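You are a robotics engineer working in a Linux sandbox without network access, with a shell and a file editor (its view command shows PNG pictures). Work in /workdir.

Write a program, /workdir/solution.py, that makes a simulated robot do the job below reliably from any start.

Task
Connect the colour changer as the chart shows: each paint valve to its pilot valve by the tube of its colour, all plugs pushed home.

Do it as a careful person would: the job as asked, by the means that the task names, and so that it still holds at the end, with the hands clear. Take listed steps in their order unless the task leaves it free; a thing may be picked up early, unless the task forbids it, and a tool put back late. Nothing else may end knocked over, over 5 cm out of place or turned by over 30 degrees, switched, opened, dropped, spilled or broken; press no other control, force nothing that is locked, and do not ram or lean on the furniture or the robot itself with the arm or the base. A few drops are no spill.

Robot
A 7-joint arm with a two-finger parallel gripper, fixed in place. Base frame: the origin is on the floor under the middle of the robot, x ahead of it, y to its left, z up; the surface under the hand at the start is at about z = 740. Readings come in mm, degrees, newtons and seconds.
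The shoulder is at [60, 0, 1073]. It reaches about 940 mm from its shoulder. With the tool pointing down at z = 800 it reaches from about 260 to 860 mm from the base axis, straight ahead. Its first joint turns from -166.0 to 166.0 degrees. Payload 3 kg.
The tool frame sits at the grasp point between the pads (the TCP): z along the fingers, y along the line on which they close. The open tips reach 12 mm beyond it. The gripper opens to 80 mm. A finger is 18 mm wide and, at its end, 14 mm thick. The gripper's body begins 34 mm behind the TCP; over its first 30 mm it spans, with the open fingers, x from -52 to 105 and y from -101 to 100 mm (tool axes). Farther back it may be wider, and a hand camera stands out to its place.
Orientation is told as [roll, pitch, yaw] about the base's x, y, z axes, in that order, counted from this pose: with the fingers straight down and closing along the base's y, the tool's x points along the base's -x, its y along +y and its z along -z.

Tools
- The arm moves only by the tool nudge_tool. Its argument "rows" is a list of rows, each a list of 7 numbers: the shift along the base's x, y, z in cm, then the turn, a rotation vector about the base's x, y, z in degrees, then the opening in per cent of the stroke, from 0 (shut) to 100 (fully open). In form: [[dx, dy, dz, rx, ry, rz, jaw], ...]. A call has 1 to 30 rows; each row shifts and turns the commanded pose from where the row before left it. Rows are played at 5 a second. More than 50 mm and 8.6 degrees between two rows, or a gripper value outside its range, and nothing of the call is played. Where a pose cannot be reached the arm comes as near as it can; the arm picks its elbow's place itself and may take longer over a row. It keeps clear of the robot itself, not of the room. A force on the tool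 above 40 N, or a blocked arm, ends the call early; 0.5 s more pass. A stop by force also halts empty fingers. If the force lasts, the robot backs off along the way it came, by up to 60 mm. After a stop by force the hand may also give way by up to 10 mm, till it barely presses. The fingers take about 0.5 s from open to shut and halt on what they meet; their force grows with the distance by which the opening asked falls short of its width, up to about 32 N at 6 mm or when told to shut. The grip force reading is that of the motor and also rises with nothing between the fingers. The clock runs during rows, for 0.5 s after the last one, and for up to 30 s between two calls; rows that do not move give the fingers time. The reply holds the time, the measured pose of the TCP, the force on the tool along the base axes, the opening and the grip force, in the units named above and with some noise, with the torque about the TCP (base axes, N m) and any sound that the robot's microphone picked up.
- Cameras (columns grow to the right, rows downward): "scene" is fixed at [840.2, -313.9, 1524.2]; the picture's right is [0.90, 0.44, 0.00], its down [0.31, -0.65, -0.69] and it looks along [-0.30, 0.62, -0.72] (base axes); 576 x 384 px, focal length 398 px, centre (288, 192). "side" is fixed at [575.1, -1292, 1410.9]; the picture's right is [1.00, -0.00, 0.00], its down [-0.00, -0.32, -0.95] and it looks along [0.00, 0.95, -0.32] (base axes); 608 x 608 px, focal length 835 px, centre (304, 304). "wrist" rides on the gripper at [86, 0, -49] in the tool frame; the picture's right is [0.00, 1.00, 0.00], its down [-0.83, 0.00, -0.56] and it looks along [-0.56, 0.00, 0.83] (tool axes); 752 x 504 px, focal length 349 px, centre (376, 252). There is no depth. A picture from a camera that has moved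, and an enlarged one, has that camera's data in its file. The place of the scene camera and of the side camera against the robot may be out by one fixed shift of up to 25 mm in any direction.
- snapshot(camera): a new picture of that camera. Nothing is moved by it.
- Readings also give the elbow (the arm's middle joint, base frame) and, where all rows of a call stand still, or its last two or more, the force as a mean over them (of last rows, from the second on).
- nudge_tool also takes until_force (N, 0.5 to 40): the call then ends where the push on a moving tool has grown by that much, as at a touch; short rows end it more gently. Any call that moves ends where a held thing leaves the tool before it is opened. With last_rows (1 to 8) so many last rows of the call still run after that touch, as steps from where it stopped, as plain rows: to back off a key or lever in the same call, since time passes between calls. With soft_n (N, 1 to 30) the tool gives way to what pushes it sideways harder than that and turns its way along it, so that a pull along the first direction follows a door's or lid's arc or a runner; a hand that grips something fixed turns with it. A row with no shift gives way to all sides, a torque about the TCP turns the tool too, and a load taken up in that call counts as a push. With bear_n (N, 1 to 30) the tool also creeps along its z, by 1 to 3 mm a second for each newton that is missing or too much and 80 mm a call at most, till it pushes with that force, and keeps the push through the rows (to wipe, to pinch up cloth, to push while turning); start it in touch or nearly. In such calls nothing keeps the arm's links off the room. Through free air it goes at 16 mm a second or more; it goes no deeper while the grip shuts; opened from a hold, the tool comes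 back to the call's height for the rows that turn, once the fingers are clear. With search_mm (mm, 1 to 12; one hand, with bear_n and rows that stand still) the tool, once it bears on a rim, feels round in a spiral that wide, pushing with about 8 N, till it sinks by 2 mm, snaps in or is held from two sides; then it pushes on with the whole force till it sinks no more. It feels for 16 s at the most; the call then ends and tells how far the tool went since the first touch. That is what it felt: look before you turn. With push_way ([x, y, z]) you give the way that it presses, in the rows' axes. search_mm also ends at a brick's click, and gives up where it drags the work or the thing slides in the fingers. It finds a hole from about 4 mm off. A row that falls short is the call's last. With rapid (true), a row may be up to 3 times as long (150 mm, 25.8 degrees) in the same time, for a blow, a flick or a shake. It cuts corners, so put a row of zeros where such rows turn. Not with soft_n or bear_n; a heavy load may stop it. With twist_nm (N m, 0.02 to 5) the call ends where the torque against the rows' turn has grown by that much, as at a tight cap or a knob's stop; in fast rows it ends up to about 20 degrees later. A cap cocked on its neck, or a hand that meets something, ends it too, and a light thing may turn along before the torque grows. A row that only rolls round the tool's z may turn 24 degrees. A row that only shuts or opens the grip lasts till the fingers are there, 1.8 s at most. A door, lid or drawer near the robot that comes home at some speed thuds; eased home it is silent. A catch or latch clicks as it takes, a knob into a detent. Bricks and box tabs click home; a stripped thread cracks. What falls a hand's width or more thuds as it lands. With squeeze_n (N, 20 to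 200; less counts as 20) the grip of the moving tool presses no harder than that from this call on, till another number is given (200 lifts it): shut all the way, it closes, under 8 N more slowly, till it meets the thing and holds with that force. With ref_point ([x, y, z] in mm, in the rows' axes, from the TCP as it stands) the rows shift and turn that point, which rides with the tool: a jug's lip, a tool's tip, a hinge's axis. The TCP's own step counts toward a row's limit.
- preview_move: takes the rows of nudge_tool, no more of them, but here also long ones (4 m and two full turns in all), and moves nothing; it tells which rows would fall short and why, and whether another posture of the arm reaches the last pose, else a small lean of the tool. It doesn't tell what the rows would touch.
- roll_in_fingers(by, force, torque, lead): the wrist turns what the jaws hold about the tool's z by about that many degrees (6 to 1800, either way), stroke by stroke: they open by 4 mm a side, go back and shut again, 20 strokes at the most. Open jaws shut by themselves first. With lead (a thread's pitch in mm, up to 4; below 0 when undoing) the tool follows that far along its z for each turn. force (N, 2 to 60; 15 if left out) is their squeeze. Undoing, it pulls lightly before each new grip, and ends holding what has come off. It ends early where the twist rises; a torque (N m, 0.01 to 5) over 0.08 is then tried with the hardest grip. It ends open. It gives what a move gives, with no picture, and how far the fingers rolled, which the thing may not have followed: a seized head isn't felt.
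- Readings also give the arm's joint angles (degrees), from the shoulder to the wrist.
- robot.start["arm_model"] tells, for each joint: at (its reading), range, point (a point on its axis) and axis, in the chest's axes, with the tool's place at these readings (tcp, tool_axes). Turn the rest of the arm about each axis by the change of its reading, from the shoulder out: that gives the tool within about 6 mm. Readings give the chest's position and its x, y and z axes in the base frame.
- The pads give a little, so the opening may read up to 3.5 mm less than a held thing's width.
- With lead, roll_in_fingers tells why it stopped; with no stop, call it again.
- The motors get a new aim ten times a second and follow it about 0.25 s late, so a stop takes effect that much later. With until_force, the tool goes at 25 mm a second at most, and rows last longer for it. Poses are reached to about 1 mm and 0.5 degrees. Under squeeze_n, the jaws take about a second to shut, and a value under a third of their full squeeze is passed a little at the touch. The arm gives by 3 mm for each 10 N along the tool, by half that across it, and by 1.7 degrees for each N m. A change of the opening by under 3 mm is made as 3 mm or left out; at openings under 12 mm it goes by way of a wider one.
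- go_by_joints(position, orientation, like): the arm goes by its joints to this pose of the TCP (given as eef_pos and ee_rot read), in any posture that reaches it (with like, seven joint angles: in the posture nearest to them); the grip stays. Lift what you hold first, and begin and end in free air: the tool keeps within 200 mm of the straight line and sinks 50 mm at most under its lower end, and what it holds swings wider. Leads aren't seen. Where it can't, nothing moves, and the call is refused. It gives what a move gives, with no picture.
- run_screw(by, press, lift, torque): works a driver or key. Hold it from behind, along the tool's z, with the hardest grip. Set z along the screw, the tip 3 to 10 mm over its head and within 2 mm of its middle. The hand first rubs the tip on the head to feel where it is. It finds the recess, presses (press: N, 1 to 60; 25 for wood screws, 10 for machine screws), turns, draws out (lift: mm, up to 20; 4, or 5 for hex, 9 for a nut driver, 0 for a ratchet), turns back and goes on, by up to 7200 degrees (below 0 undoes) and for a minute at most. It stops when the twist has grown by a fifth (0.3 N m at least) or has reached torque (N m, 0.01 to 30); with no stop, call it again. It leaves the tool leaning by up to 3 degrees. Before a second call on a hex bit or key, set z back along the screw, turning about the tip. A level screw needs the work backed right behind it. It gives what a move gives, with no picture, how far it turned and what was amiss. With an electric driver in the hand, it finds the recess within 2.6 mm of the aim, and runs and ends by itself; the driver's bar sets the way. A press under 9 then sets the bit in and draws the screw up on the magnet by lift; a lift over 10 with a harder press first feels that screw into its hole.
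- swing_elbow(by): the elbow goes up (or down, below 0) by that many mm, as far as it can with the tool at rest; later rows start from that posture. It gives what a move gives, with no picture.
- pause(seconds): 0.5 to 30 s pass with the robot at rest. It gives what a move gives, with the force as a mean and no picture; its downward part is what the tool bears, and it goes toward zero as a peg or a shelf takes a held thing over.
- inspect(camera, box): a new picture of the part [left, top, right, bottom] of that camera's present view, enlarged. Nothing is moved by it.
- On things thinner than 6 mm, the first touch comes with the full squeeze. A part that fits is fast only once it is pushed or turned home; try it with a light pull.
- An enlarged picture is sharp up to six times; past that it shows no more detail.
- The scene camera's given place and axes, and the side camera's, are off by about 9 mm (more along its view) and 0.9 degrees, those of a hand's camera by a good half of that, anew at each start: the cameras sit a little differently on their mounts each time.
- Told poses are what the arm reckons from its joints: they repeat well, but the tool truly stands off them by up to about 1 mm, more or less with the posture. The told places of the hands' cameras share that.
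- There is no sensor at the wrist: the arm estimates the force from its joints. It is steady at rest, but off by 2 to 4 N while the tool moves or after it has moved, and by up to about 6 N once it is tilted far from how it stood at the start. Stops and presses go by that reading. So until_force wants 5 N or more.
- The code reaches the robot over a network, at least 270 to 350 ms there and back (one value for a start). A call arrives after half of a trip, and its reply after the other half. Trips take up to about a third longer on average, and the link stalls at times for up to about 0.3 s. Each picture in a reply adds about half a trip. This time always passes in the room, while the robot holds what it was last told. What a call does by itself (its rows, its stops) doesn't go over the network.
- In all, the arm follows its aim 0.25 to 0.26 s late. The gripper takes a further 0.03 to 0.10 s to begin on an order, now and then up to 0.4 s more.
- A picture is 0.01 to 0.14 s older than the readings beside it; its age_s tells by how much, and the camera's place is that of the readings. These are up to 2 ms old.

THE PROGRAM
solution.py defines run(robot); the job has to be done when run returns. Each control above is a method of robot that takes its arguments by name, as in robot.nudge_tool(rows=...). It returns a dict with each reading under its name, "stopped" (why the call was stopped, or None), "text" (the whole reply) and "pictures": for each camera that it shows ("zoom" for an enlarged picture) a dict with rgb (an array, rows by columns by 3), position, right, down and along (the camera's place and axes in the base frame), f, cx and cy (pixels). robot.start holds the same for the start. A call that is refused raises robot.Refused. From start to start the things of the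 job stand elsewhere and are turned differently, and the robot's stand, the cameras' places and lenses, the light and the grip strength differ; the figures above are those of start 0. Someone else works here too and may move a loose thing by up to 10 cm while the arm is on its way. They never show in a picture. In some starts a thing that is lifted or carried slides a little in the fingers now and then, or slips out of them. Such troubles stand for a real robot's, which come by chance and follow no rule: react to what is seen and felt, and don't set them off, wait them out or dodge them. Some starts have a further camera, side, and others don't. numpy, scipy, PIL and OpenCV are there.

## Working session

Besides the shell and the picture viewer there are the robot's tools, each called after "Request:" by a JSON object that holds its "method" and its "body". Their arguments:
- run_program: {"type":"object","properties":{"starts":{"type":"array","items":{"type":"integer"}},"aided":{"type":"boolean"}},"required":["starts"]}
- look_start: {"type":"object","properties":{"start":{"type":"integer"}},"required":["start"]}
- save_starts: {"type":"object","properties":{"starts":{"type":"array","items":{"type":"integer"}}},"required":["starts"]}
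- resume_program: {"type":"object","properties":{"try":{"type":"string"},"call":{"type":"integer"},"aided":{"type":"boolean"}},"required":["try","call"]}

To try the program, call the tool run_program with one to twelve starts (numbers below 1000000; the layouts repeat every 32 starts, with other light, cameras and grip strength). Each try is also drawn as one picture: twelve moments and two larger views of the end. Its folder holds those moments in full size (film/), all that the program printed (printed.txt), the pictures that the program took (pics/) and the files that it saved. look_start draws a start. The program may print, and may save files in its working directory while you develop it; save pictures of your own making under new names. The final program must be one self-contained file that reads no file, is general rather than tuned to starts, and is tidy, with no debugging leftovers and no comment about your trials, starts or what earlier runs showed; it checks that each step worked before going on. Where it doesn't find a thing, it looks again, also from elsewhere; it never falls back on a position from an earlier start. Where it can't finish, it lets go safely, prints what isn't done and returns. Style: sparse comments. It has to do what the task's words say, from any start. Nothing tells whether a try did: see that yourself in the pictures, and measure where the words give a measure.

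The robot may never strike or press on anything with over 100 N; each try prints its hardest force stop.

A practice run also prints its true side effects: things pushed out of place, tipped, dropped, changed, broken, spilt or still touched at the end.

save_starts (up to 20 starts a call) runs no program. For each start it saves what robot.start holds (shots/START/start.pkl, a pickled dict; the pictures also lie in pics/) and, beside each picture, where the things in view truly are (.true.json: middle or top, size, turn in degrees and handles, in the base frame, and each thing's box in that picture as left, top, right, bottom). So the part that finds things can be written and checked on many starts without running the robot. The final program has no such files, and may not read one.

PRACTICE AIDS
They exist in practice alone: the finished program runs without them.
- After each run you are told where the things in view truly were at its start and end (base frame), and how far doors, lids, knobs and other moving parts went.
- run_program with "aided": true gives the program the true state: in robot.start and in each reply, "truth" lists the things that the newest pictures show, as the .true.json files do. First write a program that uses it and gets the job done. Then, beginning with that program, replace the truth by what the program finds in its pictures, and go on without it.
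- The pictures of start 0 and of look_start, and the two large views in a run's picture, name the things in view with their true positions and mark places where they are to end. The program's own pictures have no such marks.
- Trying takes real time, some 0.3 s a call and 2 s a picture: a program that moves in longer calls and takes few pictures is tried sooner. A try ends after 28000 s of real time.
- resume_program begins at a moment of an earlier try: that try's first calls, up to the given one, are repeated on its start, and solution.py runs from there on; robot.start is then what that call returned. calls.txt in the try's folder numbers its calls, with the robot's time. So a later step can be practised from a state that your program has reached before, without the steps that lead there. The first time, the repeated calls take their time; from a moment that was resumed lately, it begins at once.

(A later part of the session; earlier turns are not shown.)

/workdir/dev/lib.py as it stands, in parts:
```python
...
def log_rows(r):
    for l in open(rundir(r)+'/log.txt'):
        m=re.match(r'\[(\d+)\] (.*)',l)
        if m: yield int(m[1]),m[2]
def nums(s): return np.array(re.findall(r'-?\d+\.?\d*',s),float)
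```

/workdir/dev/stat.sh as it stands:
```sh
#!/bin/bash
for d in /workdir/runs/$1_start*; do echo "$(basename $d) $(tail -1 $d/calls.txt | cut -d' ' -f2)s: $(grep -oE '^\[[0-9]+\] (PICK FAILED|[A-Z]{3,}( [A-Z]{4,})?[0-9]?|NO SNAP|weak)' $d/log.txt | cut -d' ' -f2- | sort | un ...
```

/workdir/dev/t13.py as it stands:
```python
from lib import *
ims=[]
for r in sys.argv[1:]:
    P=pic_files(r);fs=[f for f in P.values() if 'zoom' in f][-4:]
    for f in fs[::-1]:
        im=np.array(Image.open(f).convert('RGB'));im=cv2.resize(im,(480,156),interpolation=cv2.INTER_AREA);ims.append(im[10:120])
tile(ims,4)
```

Request:
{"method": "run_program", "body": {"starts": [30016,31013,32006,33010,34008,35031,36001,37026,38019,39012]}}

```text
start 30016: the program ran to its end; ended at 2014 s after 1133 calls; force stops 3, the hardest at 44 N; side effects: none; picture: runs/018_start30016/film.png
truly, at the start (base frame, mm): red tube middle [255.0, 347.0, 742.0]; red plug middle [307.0, 448.0, 746.0], turned -39.0 degrees; red plug middle [344.0, 417.0, 746.0], turned -39.0 degrees; orange tube middle [409.0, 408.0, 744.0]; orange plug middle [424.0, 525.0, 746.0], turned -18.0 degrees; orange plug middle [466.0, 501.0, 746.0], turned -19.0 degrees; yellow tube middle [449.0, 349.0, 745.0]; yellow plug middle [493.0, 450.0, 746.0], turned -36.0 degrees; yellow plug middle [533.0, 428.0, 746.0], turned -35.0 degrees; green tube middle [487.0, 274.0, 744.0]; green plug middle [588.0, 323.0, 746.0], turned -74.0 degrees; green plug middle [601.0, 277.0, 747.0], turned -78.0 degrees; blue tube middle [608.0, 223.0, 743.0]; blue plug middle [657.0, 329.0, 746.0], turned -47.0 degrees; blue plug middle [690.0, 293.0, 746.0], turned -47.0 degrees; purple tube middle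 [668.0, 171.0, 743.0]
truly, at the end (base frame, mm): red tube middle [487.0, 394.0, 762.0]; red plug middle [514.0, 517.0, 780.0], turned -45.0 degrees; red plug middle [608.0, 423.0, 780.0], turned -45.0 degrees; orange tube middle [523.0, 357.0, 760.0]; orange plug middle [562.0, 469.0, 780.0], turned -45.0 degrees; orange plug middle [632.0, 399.0, 780.0], turned -45.0 degrees; yellow tube middle [508.0, 393.0, 764.0]; yellow plug middle [490.0, 541.0, 780.0], turned -45.0 degrees; yellow plug middle [656.0, 375.0, 779.0], turned -45.0 degrees; green tube middle [540.0, 353.0, 760.0]; green plug middle [538.0, 493.0, 780.0], turned -45.0 degrees; green plug middle [680.0, 351.0, 780.0], turned -45.0 degrees; blue tube middle [727.0, 176.0, 764.0]; blue plug middle [705.0, 327.0, 780.0], turned -45.0 degrees; blue plug middle [871.0, 161.0, 780.0], turned -45.0 degrees; purple tube middle [701.0, 182.0, 759.0]
All eight tubes are connected as the chart shows.

start 31013: the program ran to its end; ended at 2516 s after 1277 calls; force stops 0; side effects: none; picture: runs/018_start31013/film.png
truly, at the start (base frame, mm): red tube middle [133.0, 606.0, 743.0]; red plug middle [226.0, 670.0, 746.0], turned -68.0 degrees; red plug middle [244.0, 626.0, 746.0], turned -68.0 degrees; orange tube middle [254.0, 494.0, 743.0]; orange plug middle [288.0, 598.0, 746.0], turned -22.0 degrees; orange plug middle [333.0, 580.0, 746.0], turned -22.0 degrees; yellow tube middle [233.0, 381.0, 743.0]; yellow plug middle [290.0, 479.0, 746.0], turned -42.0 degrees; yellow plug middle [325.0, 447.0, 747.0], turned -42.0 degrees; green tube middle [335.0, 421.0, 743.0]; green plug middle [357.0, 533.0, 746.0], turned -51.0 degrees; green plug middle [387.0, 496.0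, 746.0], turned -51.0 degrees; blue tube middle [441.0, 196.0, 744.0]; blue plug middle [440.0, 310.0, 746.0], turned -11.0 degrees; blue plug middle [484.0, 298.0, 747.0], turned -10.0 degrees; purple tube middle [495.0, 204.0, 744.0]
truly, at the end (base frame, mm): red tube middle [311.0, 500.0, 762.0]; red plug middle [337.0, 623.0, 779.0], turned -46.0 degrees; red plug middle [432.0, 529.0, 780.0], turned -45.0 degrees; orange tube middle [339.0, 472.0, 757.0]; orange plug middle [386.0, 575.0, 780.0], turned -45.0 degrees; orange plug middle [456.0, 505.0, 780.0], turned -45.0 degrees; yellow tube middle [332.0, 500.0, 763.0]; yellow plug middle [314.0, 647.0, 780.0], turned -45.0 degrees; yellow plug middle [480.0, 481.0, 780.0], turned -45.0 degrees; green tube middle [378.0, 454.0, 763.0]; green plug middle [362.0, 599.0, 780.0], turned -45.0 degrees; green plug middle [504.0, 457.0, 780.0], turned -45.0 degrees; blue tube middle [548.0, 282.0, 765.0]; blue plug middle [528.0, 433.0, 780.0], turned -45.0 degrees; blue plug middle [694.0, 267.0, 780.0], turned -45.0 degrees; purple tube middle [526.0, 287.0, 761.0]
All eight tubes are connected as the chart shows.

start 32006: the program ran to its end; ended at 2203 s after 1222 calls; force stops 0; side effects: none; picture: runs/018_start32006/film.png
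truly, at the start (base frame, mm): red tube middle [125.0, 494.0, 743.0]; red plug middle [226.0, 544.0, 746.0], turned -76.0 degrees; red plug middle [238.0, 497.0, 746.0], turned -76.0 degrees; orange tube middle [282.0, 309.0, 743.0]; orange plug middle [270.0, 422.0, 746.0], turned -6.0 degrees; orange plug middle [318.0, 416.0, 746.0], turned -6.0 degrees; yellow tube middle [293.0, 221.0, 744.0]; yellow plug middle [327.0, 329.0, 746.0], turned -29.0 degrees; yellow plug middle [369.0, 304.0, 746.0], turned -30.0 degrees; green tube middle [405.0, 253.0, 743.0]; green plug middle [430.0, 364.0, 746.0], turned -25.0 degrees; green plug middle [473.0, 344.0, 746.0], turned -25.0 degrees; blue tube middle [473.0, 191.0, 743.0]; blue plug middle [496.0, 302.0, 746.0], turned -24.0 degrees; blue plug middle [540.0, 282.0, 746.0], turned -24.0 degrees; purple tube middle [489.0, 30.0, 744.0]
truly, at the end (base frame, mm): red tube middle [346.0, 394.0, 762.0]; red plug middle [373.0, 517.0, 780.0], turned -45.0 degrees; red plug middle [467.0, 423.0, 780.0], turned -45.0 degrees; orange tube middle [380.0, 358.0, 759.0]; orange plug middle [421.0, 469.0, 780.0], turned -46.0 degrees; orange plug middle [491.0, 399.0, 780.0], turned -45.0 degrees; yellow tube middle [368.0, 391.0, 764.0]; yellow plug middle [349.0, 541.0, 779.0], turned -45.0 degrees; yellow plug middle [515.0, 375.0, 780.0], turned -45.0 degrees; green tube middle [399.0, 353.0, 760.0]; green plug middle [397.0, 493.0, 780.0], turned -45.0 degrees; green plug middle [539.0, 351.0, 780.0], turned -45.0 degrees; blue tube middle [582.0, 179.0, 762.0]; blue plug middle [563.0, 327.0, 780.0], turned -45.0 degrees; blue plug middle [729.0, 161.0, 780.0], turned -45.0 degrees; purple tube middle [563.0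, 177.0, 761.0]
All eight tubes are connected as the chart shows.

start 33010: the program ran to its end; ended at 2049 s after 1160 calls; force stops 0; side effects: none; picture: runs/018_start33010/film.png
truly, at the start (base frame, mm): red tube middle [248.0, 618.0, 743.0]; red plug middle [321.0, 704.0, 746.0], turned -53.0 degrees; red plug middle [350.0, 666.0, 746.0], turned -53.0 degrees; orange tube middle [343.0, 556.0, 743.0]; orange plug middle [406.0, 650.0, 746.0], turned -46.0 degrees; orange plug middle [439.0, 615.0, 746.0], turned -46.0 degrees; yellow tube middle [411.0, 492.0, 743.0]; yellow plug middle [489.0, 574.0, 746.0], turned -56.0 degrees; yellow plug middle [516.0, 534.0, 746.0], turned -56.0 degrees; green tube middle [539.0, 349.0, 743.0]; green plug middle [541.0, 462.0, 746.0], turned -13.0 degrees; green plug middle [587.0, 451.0, 746.0], turned -13.0 degrees; blue tube middle [611.0, 275.0, 748.0]; blue plug middle [626.0, 386.0, 746.0], turned -20.0 degrees; blue plug middle [671.0, 370.0, 746.0], turned -20.0 degrees; purple tube middle [566.0, 217.0, 743.0]
truly, at the end (base frame, mm): red tube middle [451.0, 501.0, 763.0]; red plug middle [479.0, 623.0, 780.0], turned -45.0 degrees; red plug middle [573.0, 529.0, 780.0], turned -45.0 degrees; orange tube middle [486.0, 464.0, 760.0]; orange plug middle [527.0, 575.0, 780.0], turned -45.0 degrees; orange plug middle [597.0, 505.0, 780.0], turned -45.0 degrees; yellow tube middle [472.0, 499.0, 765.0]; yellow plug middle [455.0, 647.0, 780.0], turned -45.0 degrees; yellow plug middle [621.0, 481.0, 780.0], turned -45.0 degrees; green tube middle [505.0, 459.0, 760.0]; green plug middle [503.0, 599.0, 780.0], turned -45.0 degrees; green plug middle [645.0, 457.0, 780.0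], turned -45.0 degrees; blue tube middle [688.0, 284.0, 764.0]; blue plug middle [669.0, 433.0, 780.0], turned -45.0 degrees; blue plug middle [835.0, 267.0, 780.0], turned -44.0 degrees; purple tube middle [664.0, 289.0, 762.0]
All eight tubes are connected as the chart shows.

start 34008: the program ran to its end; ended at 2327 s after 1296 calls; force stops 0; side effects: none; picture: runs/018_start34008/film.png
truly, at the start (base frame, mm): red tube middle [269.0, 490.0, 743.0]; red plug middle [296.0, 600.0, 746.0], turned -26.0 degrees; red plug middle [339.0, 579.0, 746.0], turned -26.0 degrees; orange tube middle [288.0, 302.0, 742.0]; orange plug middle [372.0, 377.0, 746.0], turned -60.0 degrees; orange plug middle [396.0, 336.0, 746.0], turned -60.0 degrees; yellow tube middle [445.0, 329.0, 744.0]; yellow plug middle [489.0, 428.0, 746.0], turned -37.0 degrees; yellow plug middle [512.0, 421.0, 747.0], turned -25.0 degrees; green tube middle [484.0, 308.0, 744.0]; green plug middle [585.0, 375.0, 746.0], turned -63.0 degrees; green plug middle [587.0, 328.0, 746.0], turned -64.0 degrees; blue tube middle [568.0, 190.0, 743.0]; blue plug middle [624.0, 289.0, 746.0], turned -42.0 degrees; blue plug middle [660.0, 257.0, 746.0], turned -42.0 degrees; purple tube middle [567.0, 91.0, 744.0]
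truly, at the end (base frame, mm): red tube middle [451.0, 430.0, 764.0]; red plug middle [479.0, 553.0, 780.0], turned -45.0 degrees; red plug middle [573.0, 458.0, 780.0], turned -45.0 degrees; orange tube middle [487.0, 392.0, 760.0]; orange plug middle [527.0, 504.0, 779.0], turned -45.0 degrees; orange plug middle [597.0, 434.0, 780.0], turned -45.0 degrees; yellow tube middle [472.0, 430.0, 767.0]; yellow plug middle [621.0, 410.0, 780.0], turned 135.0 degrees; yellow plug middle [455.0, 577.0, 780.0], turned 135.0 degrees; green tube middle [505.0, 389.0, 759.0]; green plug middle [503.0, 529.0, 780.0], turned -45.0 degrees; green plug middle [645.0, 386.0, 779.0], turned -45.0 degrees; blue tube middle [705.0, 209.0, 763.0]; blue plug middle [669.0, 362.0, 780.0], turned -45.0 degrees; blue plug middle [835.0, 196.0, 780.0], turned -45.0 degrees; purple tube middle [665.0, 218.0, 760.0]
All eight tubes are connected as the chart shows.

start 35031: the program ran to its end; ended at 2492 s after 1318 calls; force stops 9, the hardest at 42 N; side effects: none; picture: runs/018_start35031/film.png
truly, at the start (base frame, mm): red tube middle [298.0, 703.0, 743.0]; red plug middle [324.0, 813.0, 746.0], turned -26.0 degrees; red plug middle [368.0, 792.0, 746.0], turned -26.0 degrees; orange tube middle [289.0, 483.0, 743.0]; orange plug middle [338.0, 586.0, 746.0], turned -38.0 degrees; orange plug middle [376.0, 556.0, 746.0], turned -38.0 degrees; yellow tube middle [382.0, 445.0, 744.0]; yellow plug middle [451.0, 544.0, 746.0], turned -44.0 degrees; yellow plug middle [469.0, 501.0, 746.0], turned -40.0 degrees; green tube middle [418.0, 393.0, 744.0]; green plug middle [493.0, 464.0, 746.0], turned -63.0 degrees; green plug middle [530.0, 438.0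, 746.0], turned -59.0 degrees; blue tube middle [565.0, 261.0, 743.0]; blue plug middle [569.0, 375.0, 746.0], turned -14.0 degrees; blue plug middle [615.0, 363.0, 746.0], turned -14.0 degrees; purple tube middle [665.0, 233.0, 744.0]
truly, at the end (base frame, mm): red tube middle [416.0, 536.0, 762.0]; red plug middle [444.0, 659.0, 780.0], turned -45.0 degrees; red plug middle [538.0, 565.0, 780.0], turned -45.0 degrees; orange tube middle [451.0, 499.0, 761.0]; orange plug middle [492.0, 611.0, 780.0], turned -45.0 degrees; orange plug middle [562.0, 540.0, 779.0], turned -45.0 degrees; yellow tube middle [437.0, 534.0, 768.0]; yellow plug middle [420.0, 683.0, 780.0], turned -45.0 degrees; yellow plug middle [586.0, 517.0, 780.0], turned -45.0 degrees; green tube middle [467.0, 498.0, 763.0]; green plug middle [610.0, 493.0, 780.0], turned 135.0 degrees; green plug middle [468.0, 635.0, 780.0], turned 135.0 degrees; blue tube middle [652.0, 320.0, 762.0]; blue plug middle [634.0, 468.0, 780.0], turned -45.0 degrees; blue plug middle [800.0, 302.0, 780.0], turned -45.0 degrees; purple tube middle [624.0, 332.0, 762.0]
All eight tubes are connected as the chart shows.

start 36001: the program ran to its end; ended at 2211 s after 1241 calls; force stops 1, the hardest at 40 N; side effects: none; picture: runs/018_start36001/film.png
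truly, at the start (base frame, mm): red tube middle [281.0, 621.0, 743.0]; red plug middle [385.0, 666.0, 746.0], turned -79.0 degrees; red plug middle [394.0, 619.0, 746.0], turned -79.0 degrees; orange tube middle [376.0, 424.0, 743.0]; orange plug middle [380.0, 537.0, 746.0], turned -14.0 degrees; orange plug middle [426.0, 525.0, 746.0], turned -14.0 degrees; yellow tube middle [475.0, 342.0, 744.0]; yellow plug middle [497.0, 446.0, 746.0], turned -28.0 degrees; yellow plug middle [547.0, 437.0, 746.0], turned -29.0 degrees; green tube middle [502.0, 313.0, 744.0]; green plug middle [580.0, 400.0, 746.0], turned -49.0 degrees; green plug middle [600.0, 358.0, 746.0], turned -54.0 degrees; blue tube middle [541.0, 148.0, 743.0]; blue plug middle [592.0, 249.0, 746.0], turned -39.0 degrees; blue plug middle [629.0, 219.0, 746.0], turned -39.0 degrees; purple tube middle [642.0, 72.0, 743.0]
truly, at the end (base frame, mm): red tube middle [451.0, 430.0, 762.0]; red plug middle [479.0, 552.0, 779.0], turned -46.0 degrees; red plug middle [573.0, 459.0, 779.0], turned -45.0 degrees; orange tube middle [486.0, 393.0, 759.0]; orange plug middle [527.0, 504.0, 780.0], turned -45.0 degrees; orange plug middle [597.0, 434.0, 780.0], turned -45.0 degrees; yellow tube middle [473.0, 428.0, 764.0]; yellow plug middle [455.0, 577.0, 780.0], turned -45.0 degrees; yellow plug middle [621.0, 410.0, 780.0], turned -45.0 degrees; green tube middle [505.0, 388.0, 759.0]; green plug middle [503.0, 529.0, 780.0], turned -45.0 degrees; green plug middle [645.0, 386.0, 780.0], turned -44.0 degrees; blue tube middle [687.0, 213.0, 766.0]; blue plug middle [669.0, 362.0, 780.0], turned -45.0 degrees; blue plug middle [835.0, 196.0, 779.0], turned -45.0 degrees; purple tube middle [665.0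, 218.0, 757.0]
All eight tubes are connected as the chart shows.

start 37026: the program ran to its end; ended at 1962 s after 1151 calls; force stops 0; side effects: none; picture: runs/018_start37026/film.png
truly, at the start (base frame, mm): red tube middle [134.0, 389.0, 742.0]; red plug middle [196.0, 484.0, 747.0], turned -47.0 degrees; red plug middle [230.0, 449.0, 746.0], turned -46.0 degrees; orange tube middle [191.0, 487.0, 743.0]; orange plug middle [265.0, 573.0, 746.0], turned -52.0 degrees; orange plug middle [294.0, 535.0, 746.0], turned -52.0 degrees; yellow tube middle [286.0, 397.0, 743.0]; yellow plug middle [346.0, 493.0, 746.0], turned -44.0 degrees; yellow plug middle [380.0, 460.0, 746.0], turned -44.0 degrees; green tube middle [358.0, 349.0, 743.0]; green plug middle [424.0, 440.0, 746.0], turned -48.0 degrees; green plug middle [456.0, 405.0, 746.0], turned -48.0 degrees; blue tube middle [482.0, 274.0, 743.0]; blue plug middle [516.0, 382.0, 746.0], turned -30.0 degrees; blue plug middle [557.0, 358.0, 746.0], turned -30.0 degrees; purple tube middle [468.0, 167.0, 744.0]
truly, at the end (base frame, mm): red tube middle [308.0, 503.0, 763.0]; red plug middle [338.0, 623.0, 780.0], turned -45.0 degrees; red plug middle [432.0, 529.0, 780.0], turned -45.0 degrees; orange tube middle [343.0, 466.0, 759.0]; orange plug middle [386.0, 575.0, 780.0], turned -46.0 degrees; orange plug middle [456.0, 505.0, 780.0], turned -45.0 degrees; yellow tube middle [332.0, 499.0, 765.0]; yellow plug middle [314.0, 647.0, 780.0], turned -45.0 degrees; yellow plug middle [480.0, 481.0, 780.0], turned -45.0 degrees; green tube middle [364.0, 460.0, 760.0]; green plug middle [362.0, 599.0, 780.0], turned -45.0 degrees; green plug middle [504.0, 457.0, 780.0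], turned -45.0 degrees; blue tube middle [545.0, 286.0, 764.0]; blue plug middle [528.0, 433.0, 779.0], turned -45.0 degrees; blue plug middle [694.0, 267.0, 780.0], turned -45.0 degrees; purple tube middle [526.0, 286.0, 759.0]
All eight tubes are connected as the chart shows.

start 38019: the program ran to its end; ended at 2313 s after 1261 calls; force stops 0; side effects: none; picture: runs/018_start38019/film.png
truly, at the start (base frame, mm): red tube middle [145.0, 511.0, 743.0]; red plug middle [245.0, 565.0, 746.0], turned -74.0 degrees; red plug middle [258.0, 519.0, 746.0], turned -74.0 degrees; orange tube middle [262.0, 317.0, 744.0]; orange plug middle [264.0, 433.0, 746.0], turned -12.0 degrees; orange plug middle [304.0, 418.0, 747.0], turned -10.0 degrees; yellow tube middle [329.0, 319.0, 744.0]; yellow plug middle [386.0, 416.0, 746.0], turned -42.0 degrees; yellow plug middle [421.0, 385.0, 746.0], turned -45.0 degrees; green tube middle [436.0, 329.0, 744.0]; green plug middle [509.0, 412.0, 746.0], turned -53.0 degrees; green plug middle [538.0, 374.0, 746.0], turned -53.0 degrees; blue tube middle [380.0, 276.0, 743.0]; blue plug middle [447.0, 367.0, 746.0], turned -49.0 degrees; blue plug middle [479.0, 331.0, 746.0], turned -49.0 degrees; purple tube middle [589.0, 124.0, 745.0]
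truly, at the end (base frame, mm): red tube middle [382.0, 430.0, 762.0]; red plug middle [408.0, 553.0, 780.0], turned -45.0 degrees; red plug middle [502.0, 458.0, 780.0], turned -45.0 degrees; orange tube middle [412.0, 397.0, 759.0]; orange plug middle [456.0, 504.0, 780.0], turned -45.0 degrees; orange plug middle [526.0, 434.0, 780.0], turned -45.0 degrees; yellow tube middle [403.0, 428.0, 764.0]; yellow plug middle [384.0, 577.0, 780.0], turned -45.0 degrees; yellow plug middle [550.0, 410.0, 780.0], turned -45.0 degrees; green tube middle [434.0, 389.0, 760.0]; green plug middle [432.0, 529.0, 780.0], turned -45.0 degrees; green plug middle [574.0, 386.0, 780.0], turned -45.0 degrees; blue tube middle [616.0, 216.0, 760.0]; blue plug middle [599.0, 362.0, 780.0], turned -44.0 degrees; blue plug middle [765.0, 196.0, 780.0], turned -45.0 degrees; purple tube middle [598.0, 215.0, 760.0]
All eight tubes are connected as the chart shows.

start 39012: the program ran to its end; ended at 1862 s after 1128 calls; force stops 0; side effects: none; picture: runs/018_start39012/film.png
truly, at the start (base frame, mm): red tube middle [243.0, 615.0, 743.0]; red plug middle [308.0, 708.0, 746.0], turned -47.0 degrees; red plug middle [341.0, 673.0, 746.0], turned -47.0 degrees; orange tube middle [302.0, 449.0, 743.0]; orange plug middle [356.0, 549.0, 746.0], turned -36.0 degrees; orange plug middle [388.0, 520.0, 746.0], turned -40.0 degrees; yellow tube middle [405.0, 419.0, 743.0]; yellow plug middle [473.0, 506.0, 746.0], turned -51.0 degrees; yellow plug middle [506.0, 472.0, 746.0], turned -50.0 degrees; green tube middle [425.0, 304.0, 743.0]; green plug middle [490.0, 396.0, 746.0], turned -48.0 degrees; green plug middle [523.0, 360.0, 746.0], turned -48.0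 degrees; blue tube middle [508.0, 232.0, 743.0]; blue plug middle [575.0, 324.0, 746.0], turned -48.0 degrees; blue plug middle [607.0, 288.0, 746.0], turned -48.0 degrees; purple tube middle [577.0, 159.0, 743.0]
truly, at the end (base frame, mm): red tube middle [416.0, 465.0, 761.0]; red plug middle [444.0, 588.0, 780.0], turned -46.0 degrees; red plug middle [538.0, 494.0, 780.0], turned -45.0 degrees; orange tube middle [451.0, 428.0, 760.0]; orange plug middle [492.0, 540.0, 780.0], turned -45.0 degrees; orange plug middle [562.0, 470.0, 780.0], turned -45.0 degrees; yellow tube middle [438.0, 464.0, 761.0]; yellow plug middle [420.0, 612.0, 780.0], turned -45.0 degrees; yellow plug middle [586.0, 446.0, 780.0], turned -45.0 degrees; green tube middle [469.0, 425.0, 760.0]; green plug middle [468.0, 564.0, 780.0], turned -45.0 degrees; green plug middle [610.0, 422.0, 780.0], turned -45.0 degrees; blue tube middle [651.0, 249.0, 765.0]; blue plug middle [634.0, 398.0, 780.0], turned -45.0 degrees; blue plug middle [800.0, 232.0, 780.0], turned -45.0 degrees; purple tube middle [631.0, 252.0, 759.0]
All eight tubes are connected as the chart shows.
```

```bash
cd /workdir; dev/stat.sh 018; rm -rf dev/src_018; cp -r src dev/src_018; cp solution.py dev/solution_018.py; grep -h -B4 "PICK FAILED" runs/018_*/log.txt runs/017_start2[57]/log.txt | grep -vE "plan|survey|predict" | sed -E 's/ +/ /g' | cut -c1-170; cd dev; python3 t13.py $(ls ../runs | grep ^018)
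```

```text
018_start30016 2013.5s:  DRAG=1 LIFT=2 PICK=16 UNWIND=7
018_start31013 2515.7s:  DRAG=2 LIFT=5 PICK=16 UNWIND=12
018_start32006 2203.1s:  DRAG=2 LIFT=2 PICK=17 PICK FAILED=1 UNWIND=21
018_start33010 2048.4s:  DRAG=4 LIFT=1 PICK=16 UNWIND=2
018_start34008 2326.9s:  DRAG=4 LIFT=3 PICK=16 SNAG=1 UNWIND=7
018_start35031 2491.8s:  DRAG=3 LIFT=3 PICK=16 SURVEY2=3 UNWIND=6
018_start36001 2210.6s:  DRAG=2 LIFT=4 MISS=1 PICK=16 PICK FAILED=2 ROCK=1 UNWIND=8
018_start37026 1962.2s:  LIFT=2 MISS=1 NO SNAP=1 PICK=18 PICK FAILED=2 ROCK=1 UNWIND=10
018_start38019 2312.3s:  DRAG=3 LIFT=3 PICK=16 SURVEY2=1 UNWIND=11
018_start39012 1861.6s:  DRAG=4 PICK=16 UNWIND=3
[866] PICK red [-98.4 353.4 6.5 66.9 -0.2] to 252.0 [-100.6 348.3 15.7] 66.85 25.0 False cost 0.29 0.29
[869] hover [ 0.6 2. -1.1 0.1 0.1] 0.2 0.97 0.66
[871] down [-0.2 -0.4 1.8] [-3.3 -2.1 2.9]
[874] PICK FAILED
--
[49] LIFT yellow [-46.1 121.8 6.2 16.3 -0.7] to [-280. 160. -30.] [-183.3 65.7 15.7] 24.36 25.0 True cost 9.01 0.72
[52] hover tube 1.0 0.01
[54] down [-0.4 -0.9 -0.4] [-5. 2.5 8.4]
[56] shut 1.6
[60] PICK FAILED
--
[86] LIFT yellow [-46.3 121.9 6.3 16.6 -0.7] to [-280. 160. -10.] [-183.8 65.2 15.7] 45.56 25.0 True cost 11.44 1.67
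[89] hover tube 1.0 0.56
[91] down [ 0.4 -0.6 -0.4] [-1.5 0.6 6.5]
[93] shut 2.0
[97] PICK FAILED
--
[370] PICK red [-270.1 280.3 3.4 112.2 -0.7] to 252.0 [-268.4 275.1 15.7] 102.15 25.0 False cost 0.8 0.8
[373] hover [-4.1 2. -0.1 -0.4 1.1] 3.58 0.96 0.13
[373] PICK FAILED
[400] PICK red [-270.3 280. 3. 112.4 -2.8] to 252.0 [-268.2 274.9 15.7] 112.45 25.0 False cost 1.67 1.67
[403] hover [-4.8 2.8 -0. -1.1 3.1] 3.38 0.94 0.0
[403] PICK FAILED
--
[267] PICK red [ 13.2 384.5 8.7 26. -1.1] to 119.0 [ 8.1 383.5 18. ] -14.02 25.0 False cost 2.1 2.1
[270] hover [ 6.4 -0.7 -5. 2.2 2.4] 0.84 0.99 0.59
[272] down [-0. 0.5 0.4] [-0.7 0.6 -1.1]
[273] shut 0.0
[277] PICK FAILED
--
[544] PICK blue [-109.8 -46.7 6.4 32.1 -0.2] to -17.0 [-114.5 -49.6 15.7] 32.1 25.0 False cost 2.39 2.39
[547] hover [ 1.1 0.8 -0.7 0.2 0. ] 0.08 0.88 0.61
[549] down [-0.1 -0.3 2.6] [-2.3 -0.8 6.6]
[552] PICK FAILED
```

View /workdir/pics/a.png

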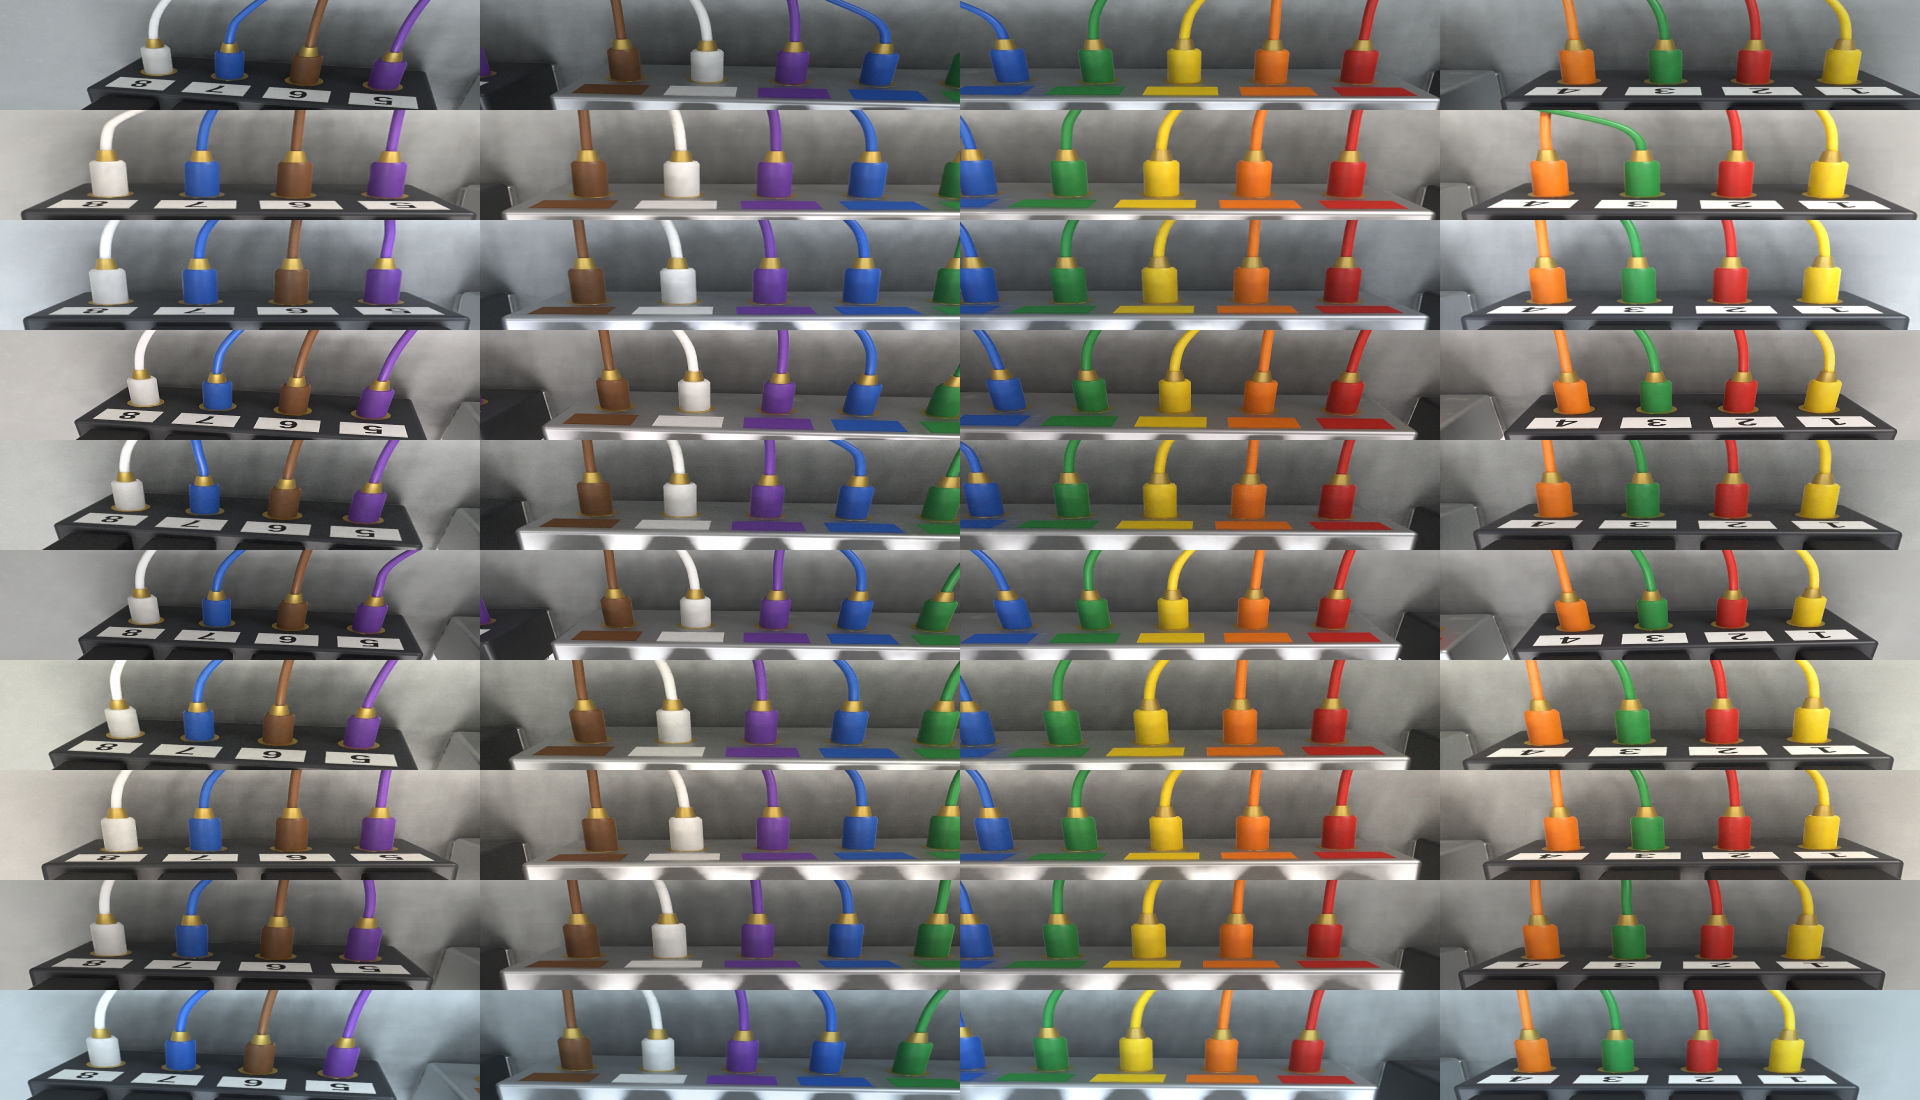

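```bash
cd /workdir/dev && python3 - <<'E'
from lib import *
sh=[]
for d in sorted(glob.glob('/workdir/runs/01[1-8]_start*')):
    r=os.path.basename(d); kind=None; zs=[]; hz=[]
    for n,l in log_rows(r):
        if l.startswith('hover tube'): kind='tube'
        elif l.startswith('hover'): kind='plug'
        if l.startswith('shut') and kind=='tube': sh.append(nums(l)[0])
        if l.startswith('down') and kind=='plug': zs.append(nums(l)[2])
        if l.startswith('PICK ') and 'FAILED' not in l: hz.append(nums(l)[2])
        if l.startswith('cal'): cal=nums(l)
    if r[:3] in('017','018','012'): print(r,'frame z',cal[3],'down z',np.percentile(zs,[0,50,100]),'plug z',np.percentile(hz,[0,25,50,75]))
print(np.sort(sh))
E
grep -E "^\[[0-9]+\] (PICK|LIFT|DRAG|hover)" ../runs/018_start37026/log.txt | sed -E 's/ +/ /g' | cut -c1-150 | sed -n 10,26p;  grep -B8 -A3 SNAG ../runs/018_start34008/log.txt | grep -v plan| sed -E 's/ +/ /g' | cut -c1-170; cat t22.py
```

```text
[237] hover tube 1.0 0.83
[275] PICK orange [-80.6 268.6 4.4 56.7 -1. ] to 184.0 [-83.9 264.2 15.7] 46.69 25.0 False cost 0.29 0.29
[278] hover [-0.2 2.6 0.2 -0.4 0.1] 1.98 0.72 0.56
[321] PICK red [-174.3 288.8 4.4 66.4 0.4] to 119.0 [-176.5 283.8 15.7] 66.43 25.0 False cost 0.28 0.28
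[324] hover [-1.4 1.5 -0.6 -0.1 -0.1] 1.88 0.99 0.59
[370] PICK red [-270.1 280.3 3.4 112.2 -0.7] to 252.0 [-268.4 275.1 15.7] 102.15 25.0 False cost 0.8 0.8
[373] hover [-4.1 2. -0.1 -0.4 1.1] 3.58 0.96 0.13
[373] PICK FAILED
[400] PICK red [-270.3 280. 3. 112.4 -2.8] to 252.0 [-268.2 274.9 15.7] 112.45 25.0 False cost 1.67 1.67
[403] hover [-4.8 2.8 -0. -1.1 3.1] 3.38 0.94 0.0
[403] PICK FAILED
[430] PICK red [-270.2 280.3 3.4 112.3 -0.6] to 252.0 [-268.8 275. 15.7] 92.26 25.0 False cost 2.46 2.46
[433] hover [-3.4 2.9 -0.2 -0.3 1.4] 3.25 0.98 0.29
[488] PICK purple [-130.3 -181.5 4. 2.7 1.1] to -184.0 [-135.8 -181.8 15.7] 2.7 25.0 False cost 0.03 0.03
[491] hover [ 1.5 -0.4 -0.3 -0.1 0. ] -0.5 0.9 0.53
[538] PICK blue [-56.3 -44.9 4.3 15.1 1. ] to -17.0 [-61.6 -46.3 15.7] 15.1 25.0 False cost 0.04 0.04
[541] hover [ 0.2 -0.3 -0.3 -0.1 -0. ] -0.35 0.93 0.56
[232] push [-17.7 -17.4 48.6] [-24.3 1. 5.1] 11.7 {'snap'} False
[263] survey 16 seated 2 latched 2
[263] predict [-102.5 -260.4 6.5 17.1 0. ] [ -78.3 -126.2 6.5 19.8 0. ]
[263] DRAG white [ -62.5 -170.4 6.5 17.1 -0. ] to [-102.5 -260.4 17.1] [ -62.5 -170.4 13. ] 17.09 0.0 False cost 5.28 0.01
[266] hover [-0. 0.2 -0.4 0.1 -0.1] 0.19 0.9 0.97
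[268] down [ 0.2 0. -0.4] [ 0.4 -0.5 -0.5]
[269] shut 11.7
[270] SNAG [ -95.1 -251.3 55.6] [ 4.8 2. -1.8]
[271] shifted [ -88.3 -225.5 56.4] [-0.8 -1.9 -1.2] 11.7
[304] survey 16 seated 2 latched 2
# crops of survey pictures round a point: run x y half call call ...
from lib import *
r=sys.argv[1];P=np.array([float(sys.argv[2]),float(sys.argv[3]),15]);half=float(sys.argv[4]);ims=[]
for c in map(int,sys.argv[5:]):
    frame,mount,plugs=load_survey(f'{rundir(r)}/{c:04d}_survey.pkl')
    vs=[View(p,frame,mount) for p in survey_pics(r,c)]
    vs.sort(key=lambda v:abs(v.pos[1]-P[1]))
    for v in (vs[0],vs[3]):
        uv=v.project(P);h=half*v.f/np.linalg.norm(P-v.pos);k=380/(2*h)
        ims.append(cv2.warpAffine(v.rgb,np.array([[k,0,190-k*uv[0]],[0,k,190-k*uv[1]]]),(380,380),flags=cv2.INTER_CUBIC));cv2.putText(ims[-1],str(c),(3,14),0,.5,(255,0,0))
tile(ims,4)Traceback (most recent call last):
  File "<stdin>", line 12, in <module>
    return _quantile_unchecked(
        a, q, axis, out, overwrite_input, method, keepdims, weights)
    return _ureduce(a,
                    func=_quantile_ureduce_func,
    ...<5 lines>...
                    overwrite_input=overwrite_input,
                    method=method)
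    r = func(a, **kwargs)
    result = _quantile(arr,
                       quantiles=q,
    ...<2 lines>...
                       out=out,
                       weights=wgt)
    slices_having_nans = np.isnan(arr[-1, ...])
                                  ~~~^^^^^^^^^
IndexError: index -1 is out of bounds for axis 0 with size 0
```

```bash
cd /workdir/dev && cat > t26.py <<'E'
from lib import *
sh=[]
for d in sorted(glob.glob('/workdir/runs/01[1-9]_start*')):
    r=os.path.basename(d); kind=None; zs=[]; hz=[]; asd=[]
    for n,l in log_rows(r):
        if l.startswith('hover tube'): kind='tube'
        elif l.startswith('hover'): kind='plug'; asd.append(nums(l)[5])
        if l.startswith('shut') and kind=='tube': sh.append(nums(l)[0])
        if l.startswith('down') and kind=='plug': zs.append(nums(l)[2])
        if l.startswith('PICK ') and 'FAILED' not in l: hz.append(nums(l)[2])
        if l.startswith('cal'): cal=nums(l)
    if r[:3] in('017','018','012','013') and zs: print(r[:3],r[9:].rjust(5),'fz',cal[3],'mount',cal[5:11],'err',cal[-1],'down z',np.percentile(zs,[50,100]),'plug z',np.percentile(hz,[0,50]),'aside',np.abs(asd).max())
print(np.sort(sh)[:50])
E
python3 t26.py
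```

```text
Traceback (most recent call last):
  File "/workdir/dev/t26.py", line 12, in <module>
    if r[:3] in('017','018','012','013') and zs: print(r[:3],r[9:].rjust(5),'fz',cal[3],'mount',cal[5:11],'err',cal[-1],'down z',np.percentile(zs,[50,100]),'plug z',np.percentile(hz,[0,50]),'aside',np.abs(asd).max())
                                                                                                                                                                     ~~~~~~~~~~~~~^^^^^^^^^^^
IndexError: index -1 is out of bounds for axis 0 with size 0
```

```bash
cd /workdir/dev && sed -i 's/ and zs: print/ and zs and hz: print/' t26.py && python3 t26.py | sed -E 's/ +/ /g'; grep cal ../runs/018_start37026/log.txt
```

```text
012 11284 fz 739.3 mount [ 3. 2.7 0.5 -0.3 -0.3 -0.4] err 0.13 down z [0.2 6.4] plug z [5.9 6.3] aside 0.44
012 12309 fz 740.5 mount [ 1.2 -0.4 3.1 -0.3 0.4 -0.3] err 0.23 down z [-0.1 0.8] plug z [5.1 6.1] aside 0.85
012 2057 fz 740.2 mount [ 2. -3.9 -9.2 -0.6 -0.1 0. ] err 0.22 down z [0.2 1.4] plug z [5.6 6.1] aside 0.29
012 3082 fz 740.0 mount [-2.5 1.7 -0.4 -0.3 -0.1 0.3] err 0.22 down z [-0.2 1.2] plug z [5.8 6.2] aside 0.48
012 4107 fz 740.9 mount [ 3.4 -1.5 4.4 -0.3 -0.1 -0.3] err 0.22 down z [0.1 0.6] plug z [4.5 5.7] aside 0.92
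012 5133 fz 740.9 mount [ 3. 0.3 -0.1 0.3 -0.5 0.3] err 0.23 down z [-0. -0.] plug z [5.5 5.5] aside 0.07
012 7183 fz 738.9 mount [-4.1 -1.7 10. -0.1 0.3 0.2] err 0.24 down z [0.1 1.1] plug z [6.4 7. ] aside 0.84
012 9233 fz 738.0 mount [ 2.9 -2.2 2.7 0. 0.2 -0.6] err 0.2 down z [1. 1.4] plug z [6.7 7.2] aside 1.33
013 16008 fz 739.5 mount [ 3.2 1.4 -8.9 -0.4 -0.3 0.5] err 0.19 down z [-0.1 0.6] plug z [5.5 6.3] aside 0.82
013 17197 fz 739.9 mount [ 2.6 4.3 -0.7 0.6 0.2 0.5] err 0.19 down z [0.2 1.1] plug z [6. 6.3] aside 0.51
013 18382 fz 739.1 mount [-5.1 -5.4 0.8 0.6 0.1 0.3] err 0.18 down z [0.1 0.9] plug z [6.1 6.6] aside 0.75
013 19568 fz 741.3 mount [ 1.2 4. 4.7 0. -0.1 0.3] err 0.2 down z [0.2 1. ] plug z [4.1 5.3] aside 1.13
013 20755 fz 740.4 mount [ 1.9 -2.1 -1.5 -0.3 0.1 -0.4] err 0.12 down z [0.1 6.4] plug z [5.3 6. ] aside 0.6
013 21942 fz 740.5 mount [-1.3 1.4 -4.5 0.7 0.2 -0. ] err 0.13 down z [0.1 0.6] plug z [5.7 6. ] aside 0.69
013 23127 fz 739.8 mount [ 5.1 1.7 3.9 -0.2 -0.1 -0.1] err 0.16 down z [0.1 2.2] plug z [6.2 6.6] aside 0.62
013 24312 fz 739.7 mount [-2. 5.1 -3.6 0.1 0.1 0.3] err 0.21 down z [0.3 6.9] plug z [6.2 6.7] aside 2.12
013 25498 fz 740.0 mount [ 2.6 -7.7 -1.5 -0.3 0.3 0.2] err 0.2 down z [0.1 0.8] plug z [5.8 6.2] aside 0.71
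017 11284 fz 739.7 mount [ 2.9 3.1 0.2 -0.3 -0.3 -0.4] err 0.11 down z [0.2 0.6] plug z [5.8 6.2] aside 0.35
017 23127 fz 739.6 mount [ 5.1 2. 3.9 -0.1 -0.1 -0.1] err 0.1 down z [0.2 1. ] plug z [6.4 6.8] aside 0.56
017 24312 fz 739.9 mount [-2.3 5.4 -3.7 0.1 0.1 0.3] err 0.18 down z [0. 0.8] plug z [6.1 6.5] aside 0.99
017 25 fz 740.8 mount [ 5.6 4.2 -6.4 0.1 0.3 0.4] err 0.31 down z [0.1 0.7] plug z [5.3 5.6] aside 0.84
017 27 fz 739.5 mount [-1.4 -3.5 -3.3 0.5 -0.4 0.5] err 0.15 down z [0.1 2.6] plug z [6.1 6.4] aside 0.97
017 28 fz 740.1 mount [ 0.3 -4.6 2.5 0. 0.3 -0.1] err 0.24 down z [0. 1.1] plug z [5.5 5.9] aside 0.59
017 29 fz 739.3 mount [ 0.3 0.6 1.4 -0.5 0.1 0.4] err 0.15 down z [0.2 0.6] plug z [5.8 6.7] aside 1.02
017 30 fz 740.1 mount [ 5.9 -0.1 -0.2 0.7 -0.1 -0.5] err 0.21 down z [0.2 1.7] plug z [5.9 6.4] aside 1.64
017 4107 fz 740.7 mount [ 3.5 -1.7 4.5 -0.3 -0.1 -0.3] err 0.21 down z [-0.1 0.7] plug z [4.4 5.7] aside 1.06
018 30016 fz 740.1 mount [-9.9 1.7 1.4 0.4 -0.1 0.3] err 0.13 down z [0.1 0.8] plug z [6. 6.4] aside 0.65
018 31013 fz 739.3 mount [-0.6 -3.2 8.5 0.2 -0.3 -0.3] err 0.16 down z [0.1 0.6] plug z [6.6 7.2] aside 0.91
018 32006 fz 739.8 mount [-0.2 1.3 6.4 0.3 -0.2 -0.3] err 0.14 down z [0.4 1.8] plug z [5.6 6.3] aside 0.62
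018 33010 fz 739.8 mount [-5.6 0.2 4. 0.3 -0.1 -0.3] err 0.12 down z [0.1 0.6] plug z [5.6 6. ] aside 0.5
018 34008 fz 740.2 mount [-0.6 3.6 2. -0.2 -0. -0.4] err 0.17 down z [-0.1 0.7] plug z [6. 6.3] aside 0.6
018 35031 fz 739.6 mount [-5.9 3.7 -7.8 0.1 -0.2 0.3] err 0.17 down z [0.2 1.4] plug z [5.7 6.5] aside 0.42
018 36001 fz 739.5 mount [ 2.7 -0.4 3.9 0.1 -0.4 0.9] err 0.13 down z [0.1 0.7] plug z [5.5 6.2] aside 0.45
018 37026 fz 740.6 mount [-0.7 1. -2.6 0.2 -0.5 0.4] err 0.69 down z [0.2 0.5] plug z [3. 4.2] aside 3.58
018 38019 fz 738.9 mount [ 2.9 3.3 -3.9 0. -0. 0. ] err 0.13 down z [0.2 0.8] plug z [6.6 7.2] aside 1.93
018 39012 fz 739.6 mount [ 9.1 0. -5.8 0.2 -0.3 -0.6] err 0.2 down z [0.1 1.1] plug z [6.2 6.7] aside 0.49
[0. 0. 0. 0. 0. 0. 0. 0. 0. 0. 0. 1.6 1.6 1.8 1.8 1.8 2. 2.1 2.1 2.1 2.1 2.1 2.1 2.1 2.1 2.1 2.1 2.2 2.2 2.2 2.3 2.3 2.3 2.3 2.3 2.3 2.3 2.3 2.3 2.3 2.3 2.3 2.3 2.3 2.4 2.4 2.4 2.4 2.4
 2.4]
[2] cal 15 [523.8 458.  739.2  45.4] [ 0.   0.4 -0.3 -0.  -0.1 -0.1] 0.04
[4] cal 10 [525.7 452.6 736.9  44.3] [-0.5 -2.2 -0.4  0.1 -0.9  0.7] 0.09
[6] cal 9 [522.2 453.  736.8  44.2] [ 2.2 -2.9 -1.9  0.3 -0.9  0.7] 0.21
[9] cal 5 [524.5 453.  740.1  44.9] [-0.9  1.5 -2.7  0.5 -0.6  0.3] 0.48
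[11] cal 9 [523.8 453.4 740.3  44.7] [ 0.6  1.5 -2.9  0.5 -0.7  0.5] 0.51
[14] cal 7 [524.3 454.2 741.2  44.9] [ 0.5  2.5 -2.8  0.4 -0.6  0.3] 0.53
[19] cal 13 [524.7 453.5 740.6  44.9] [-0.7  1.  -2.6  0.2 -0.5  0.4] 0.69
```

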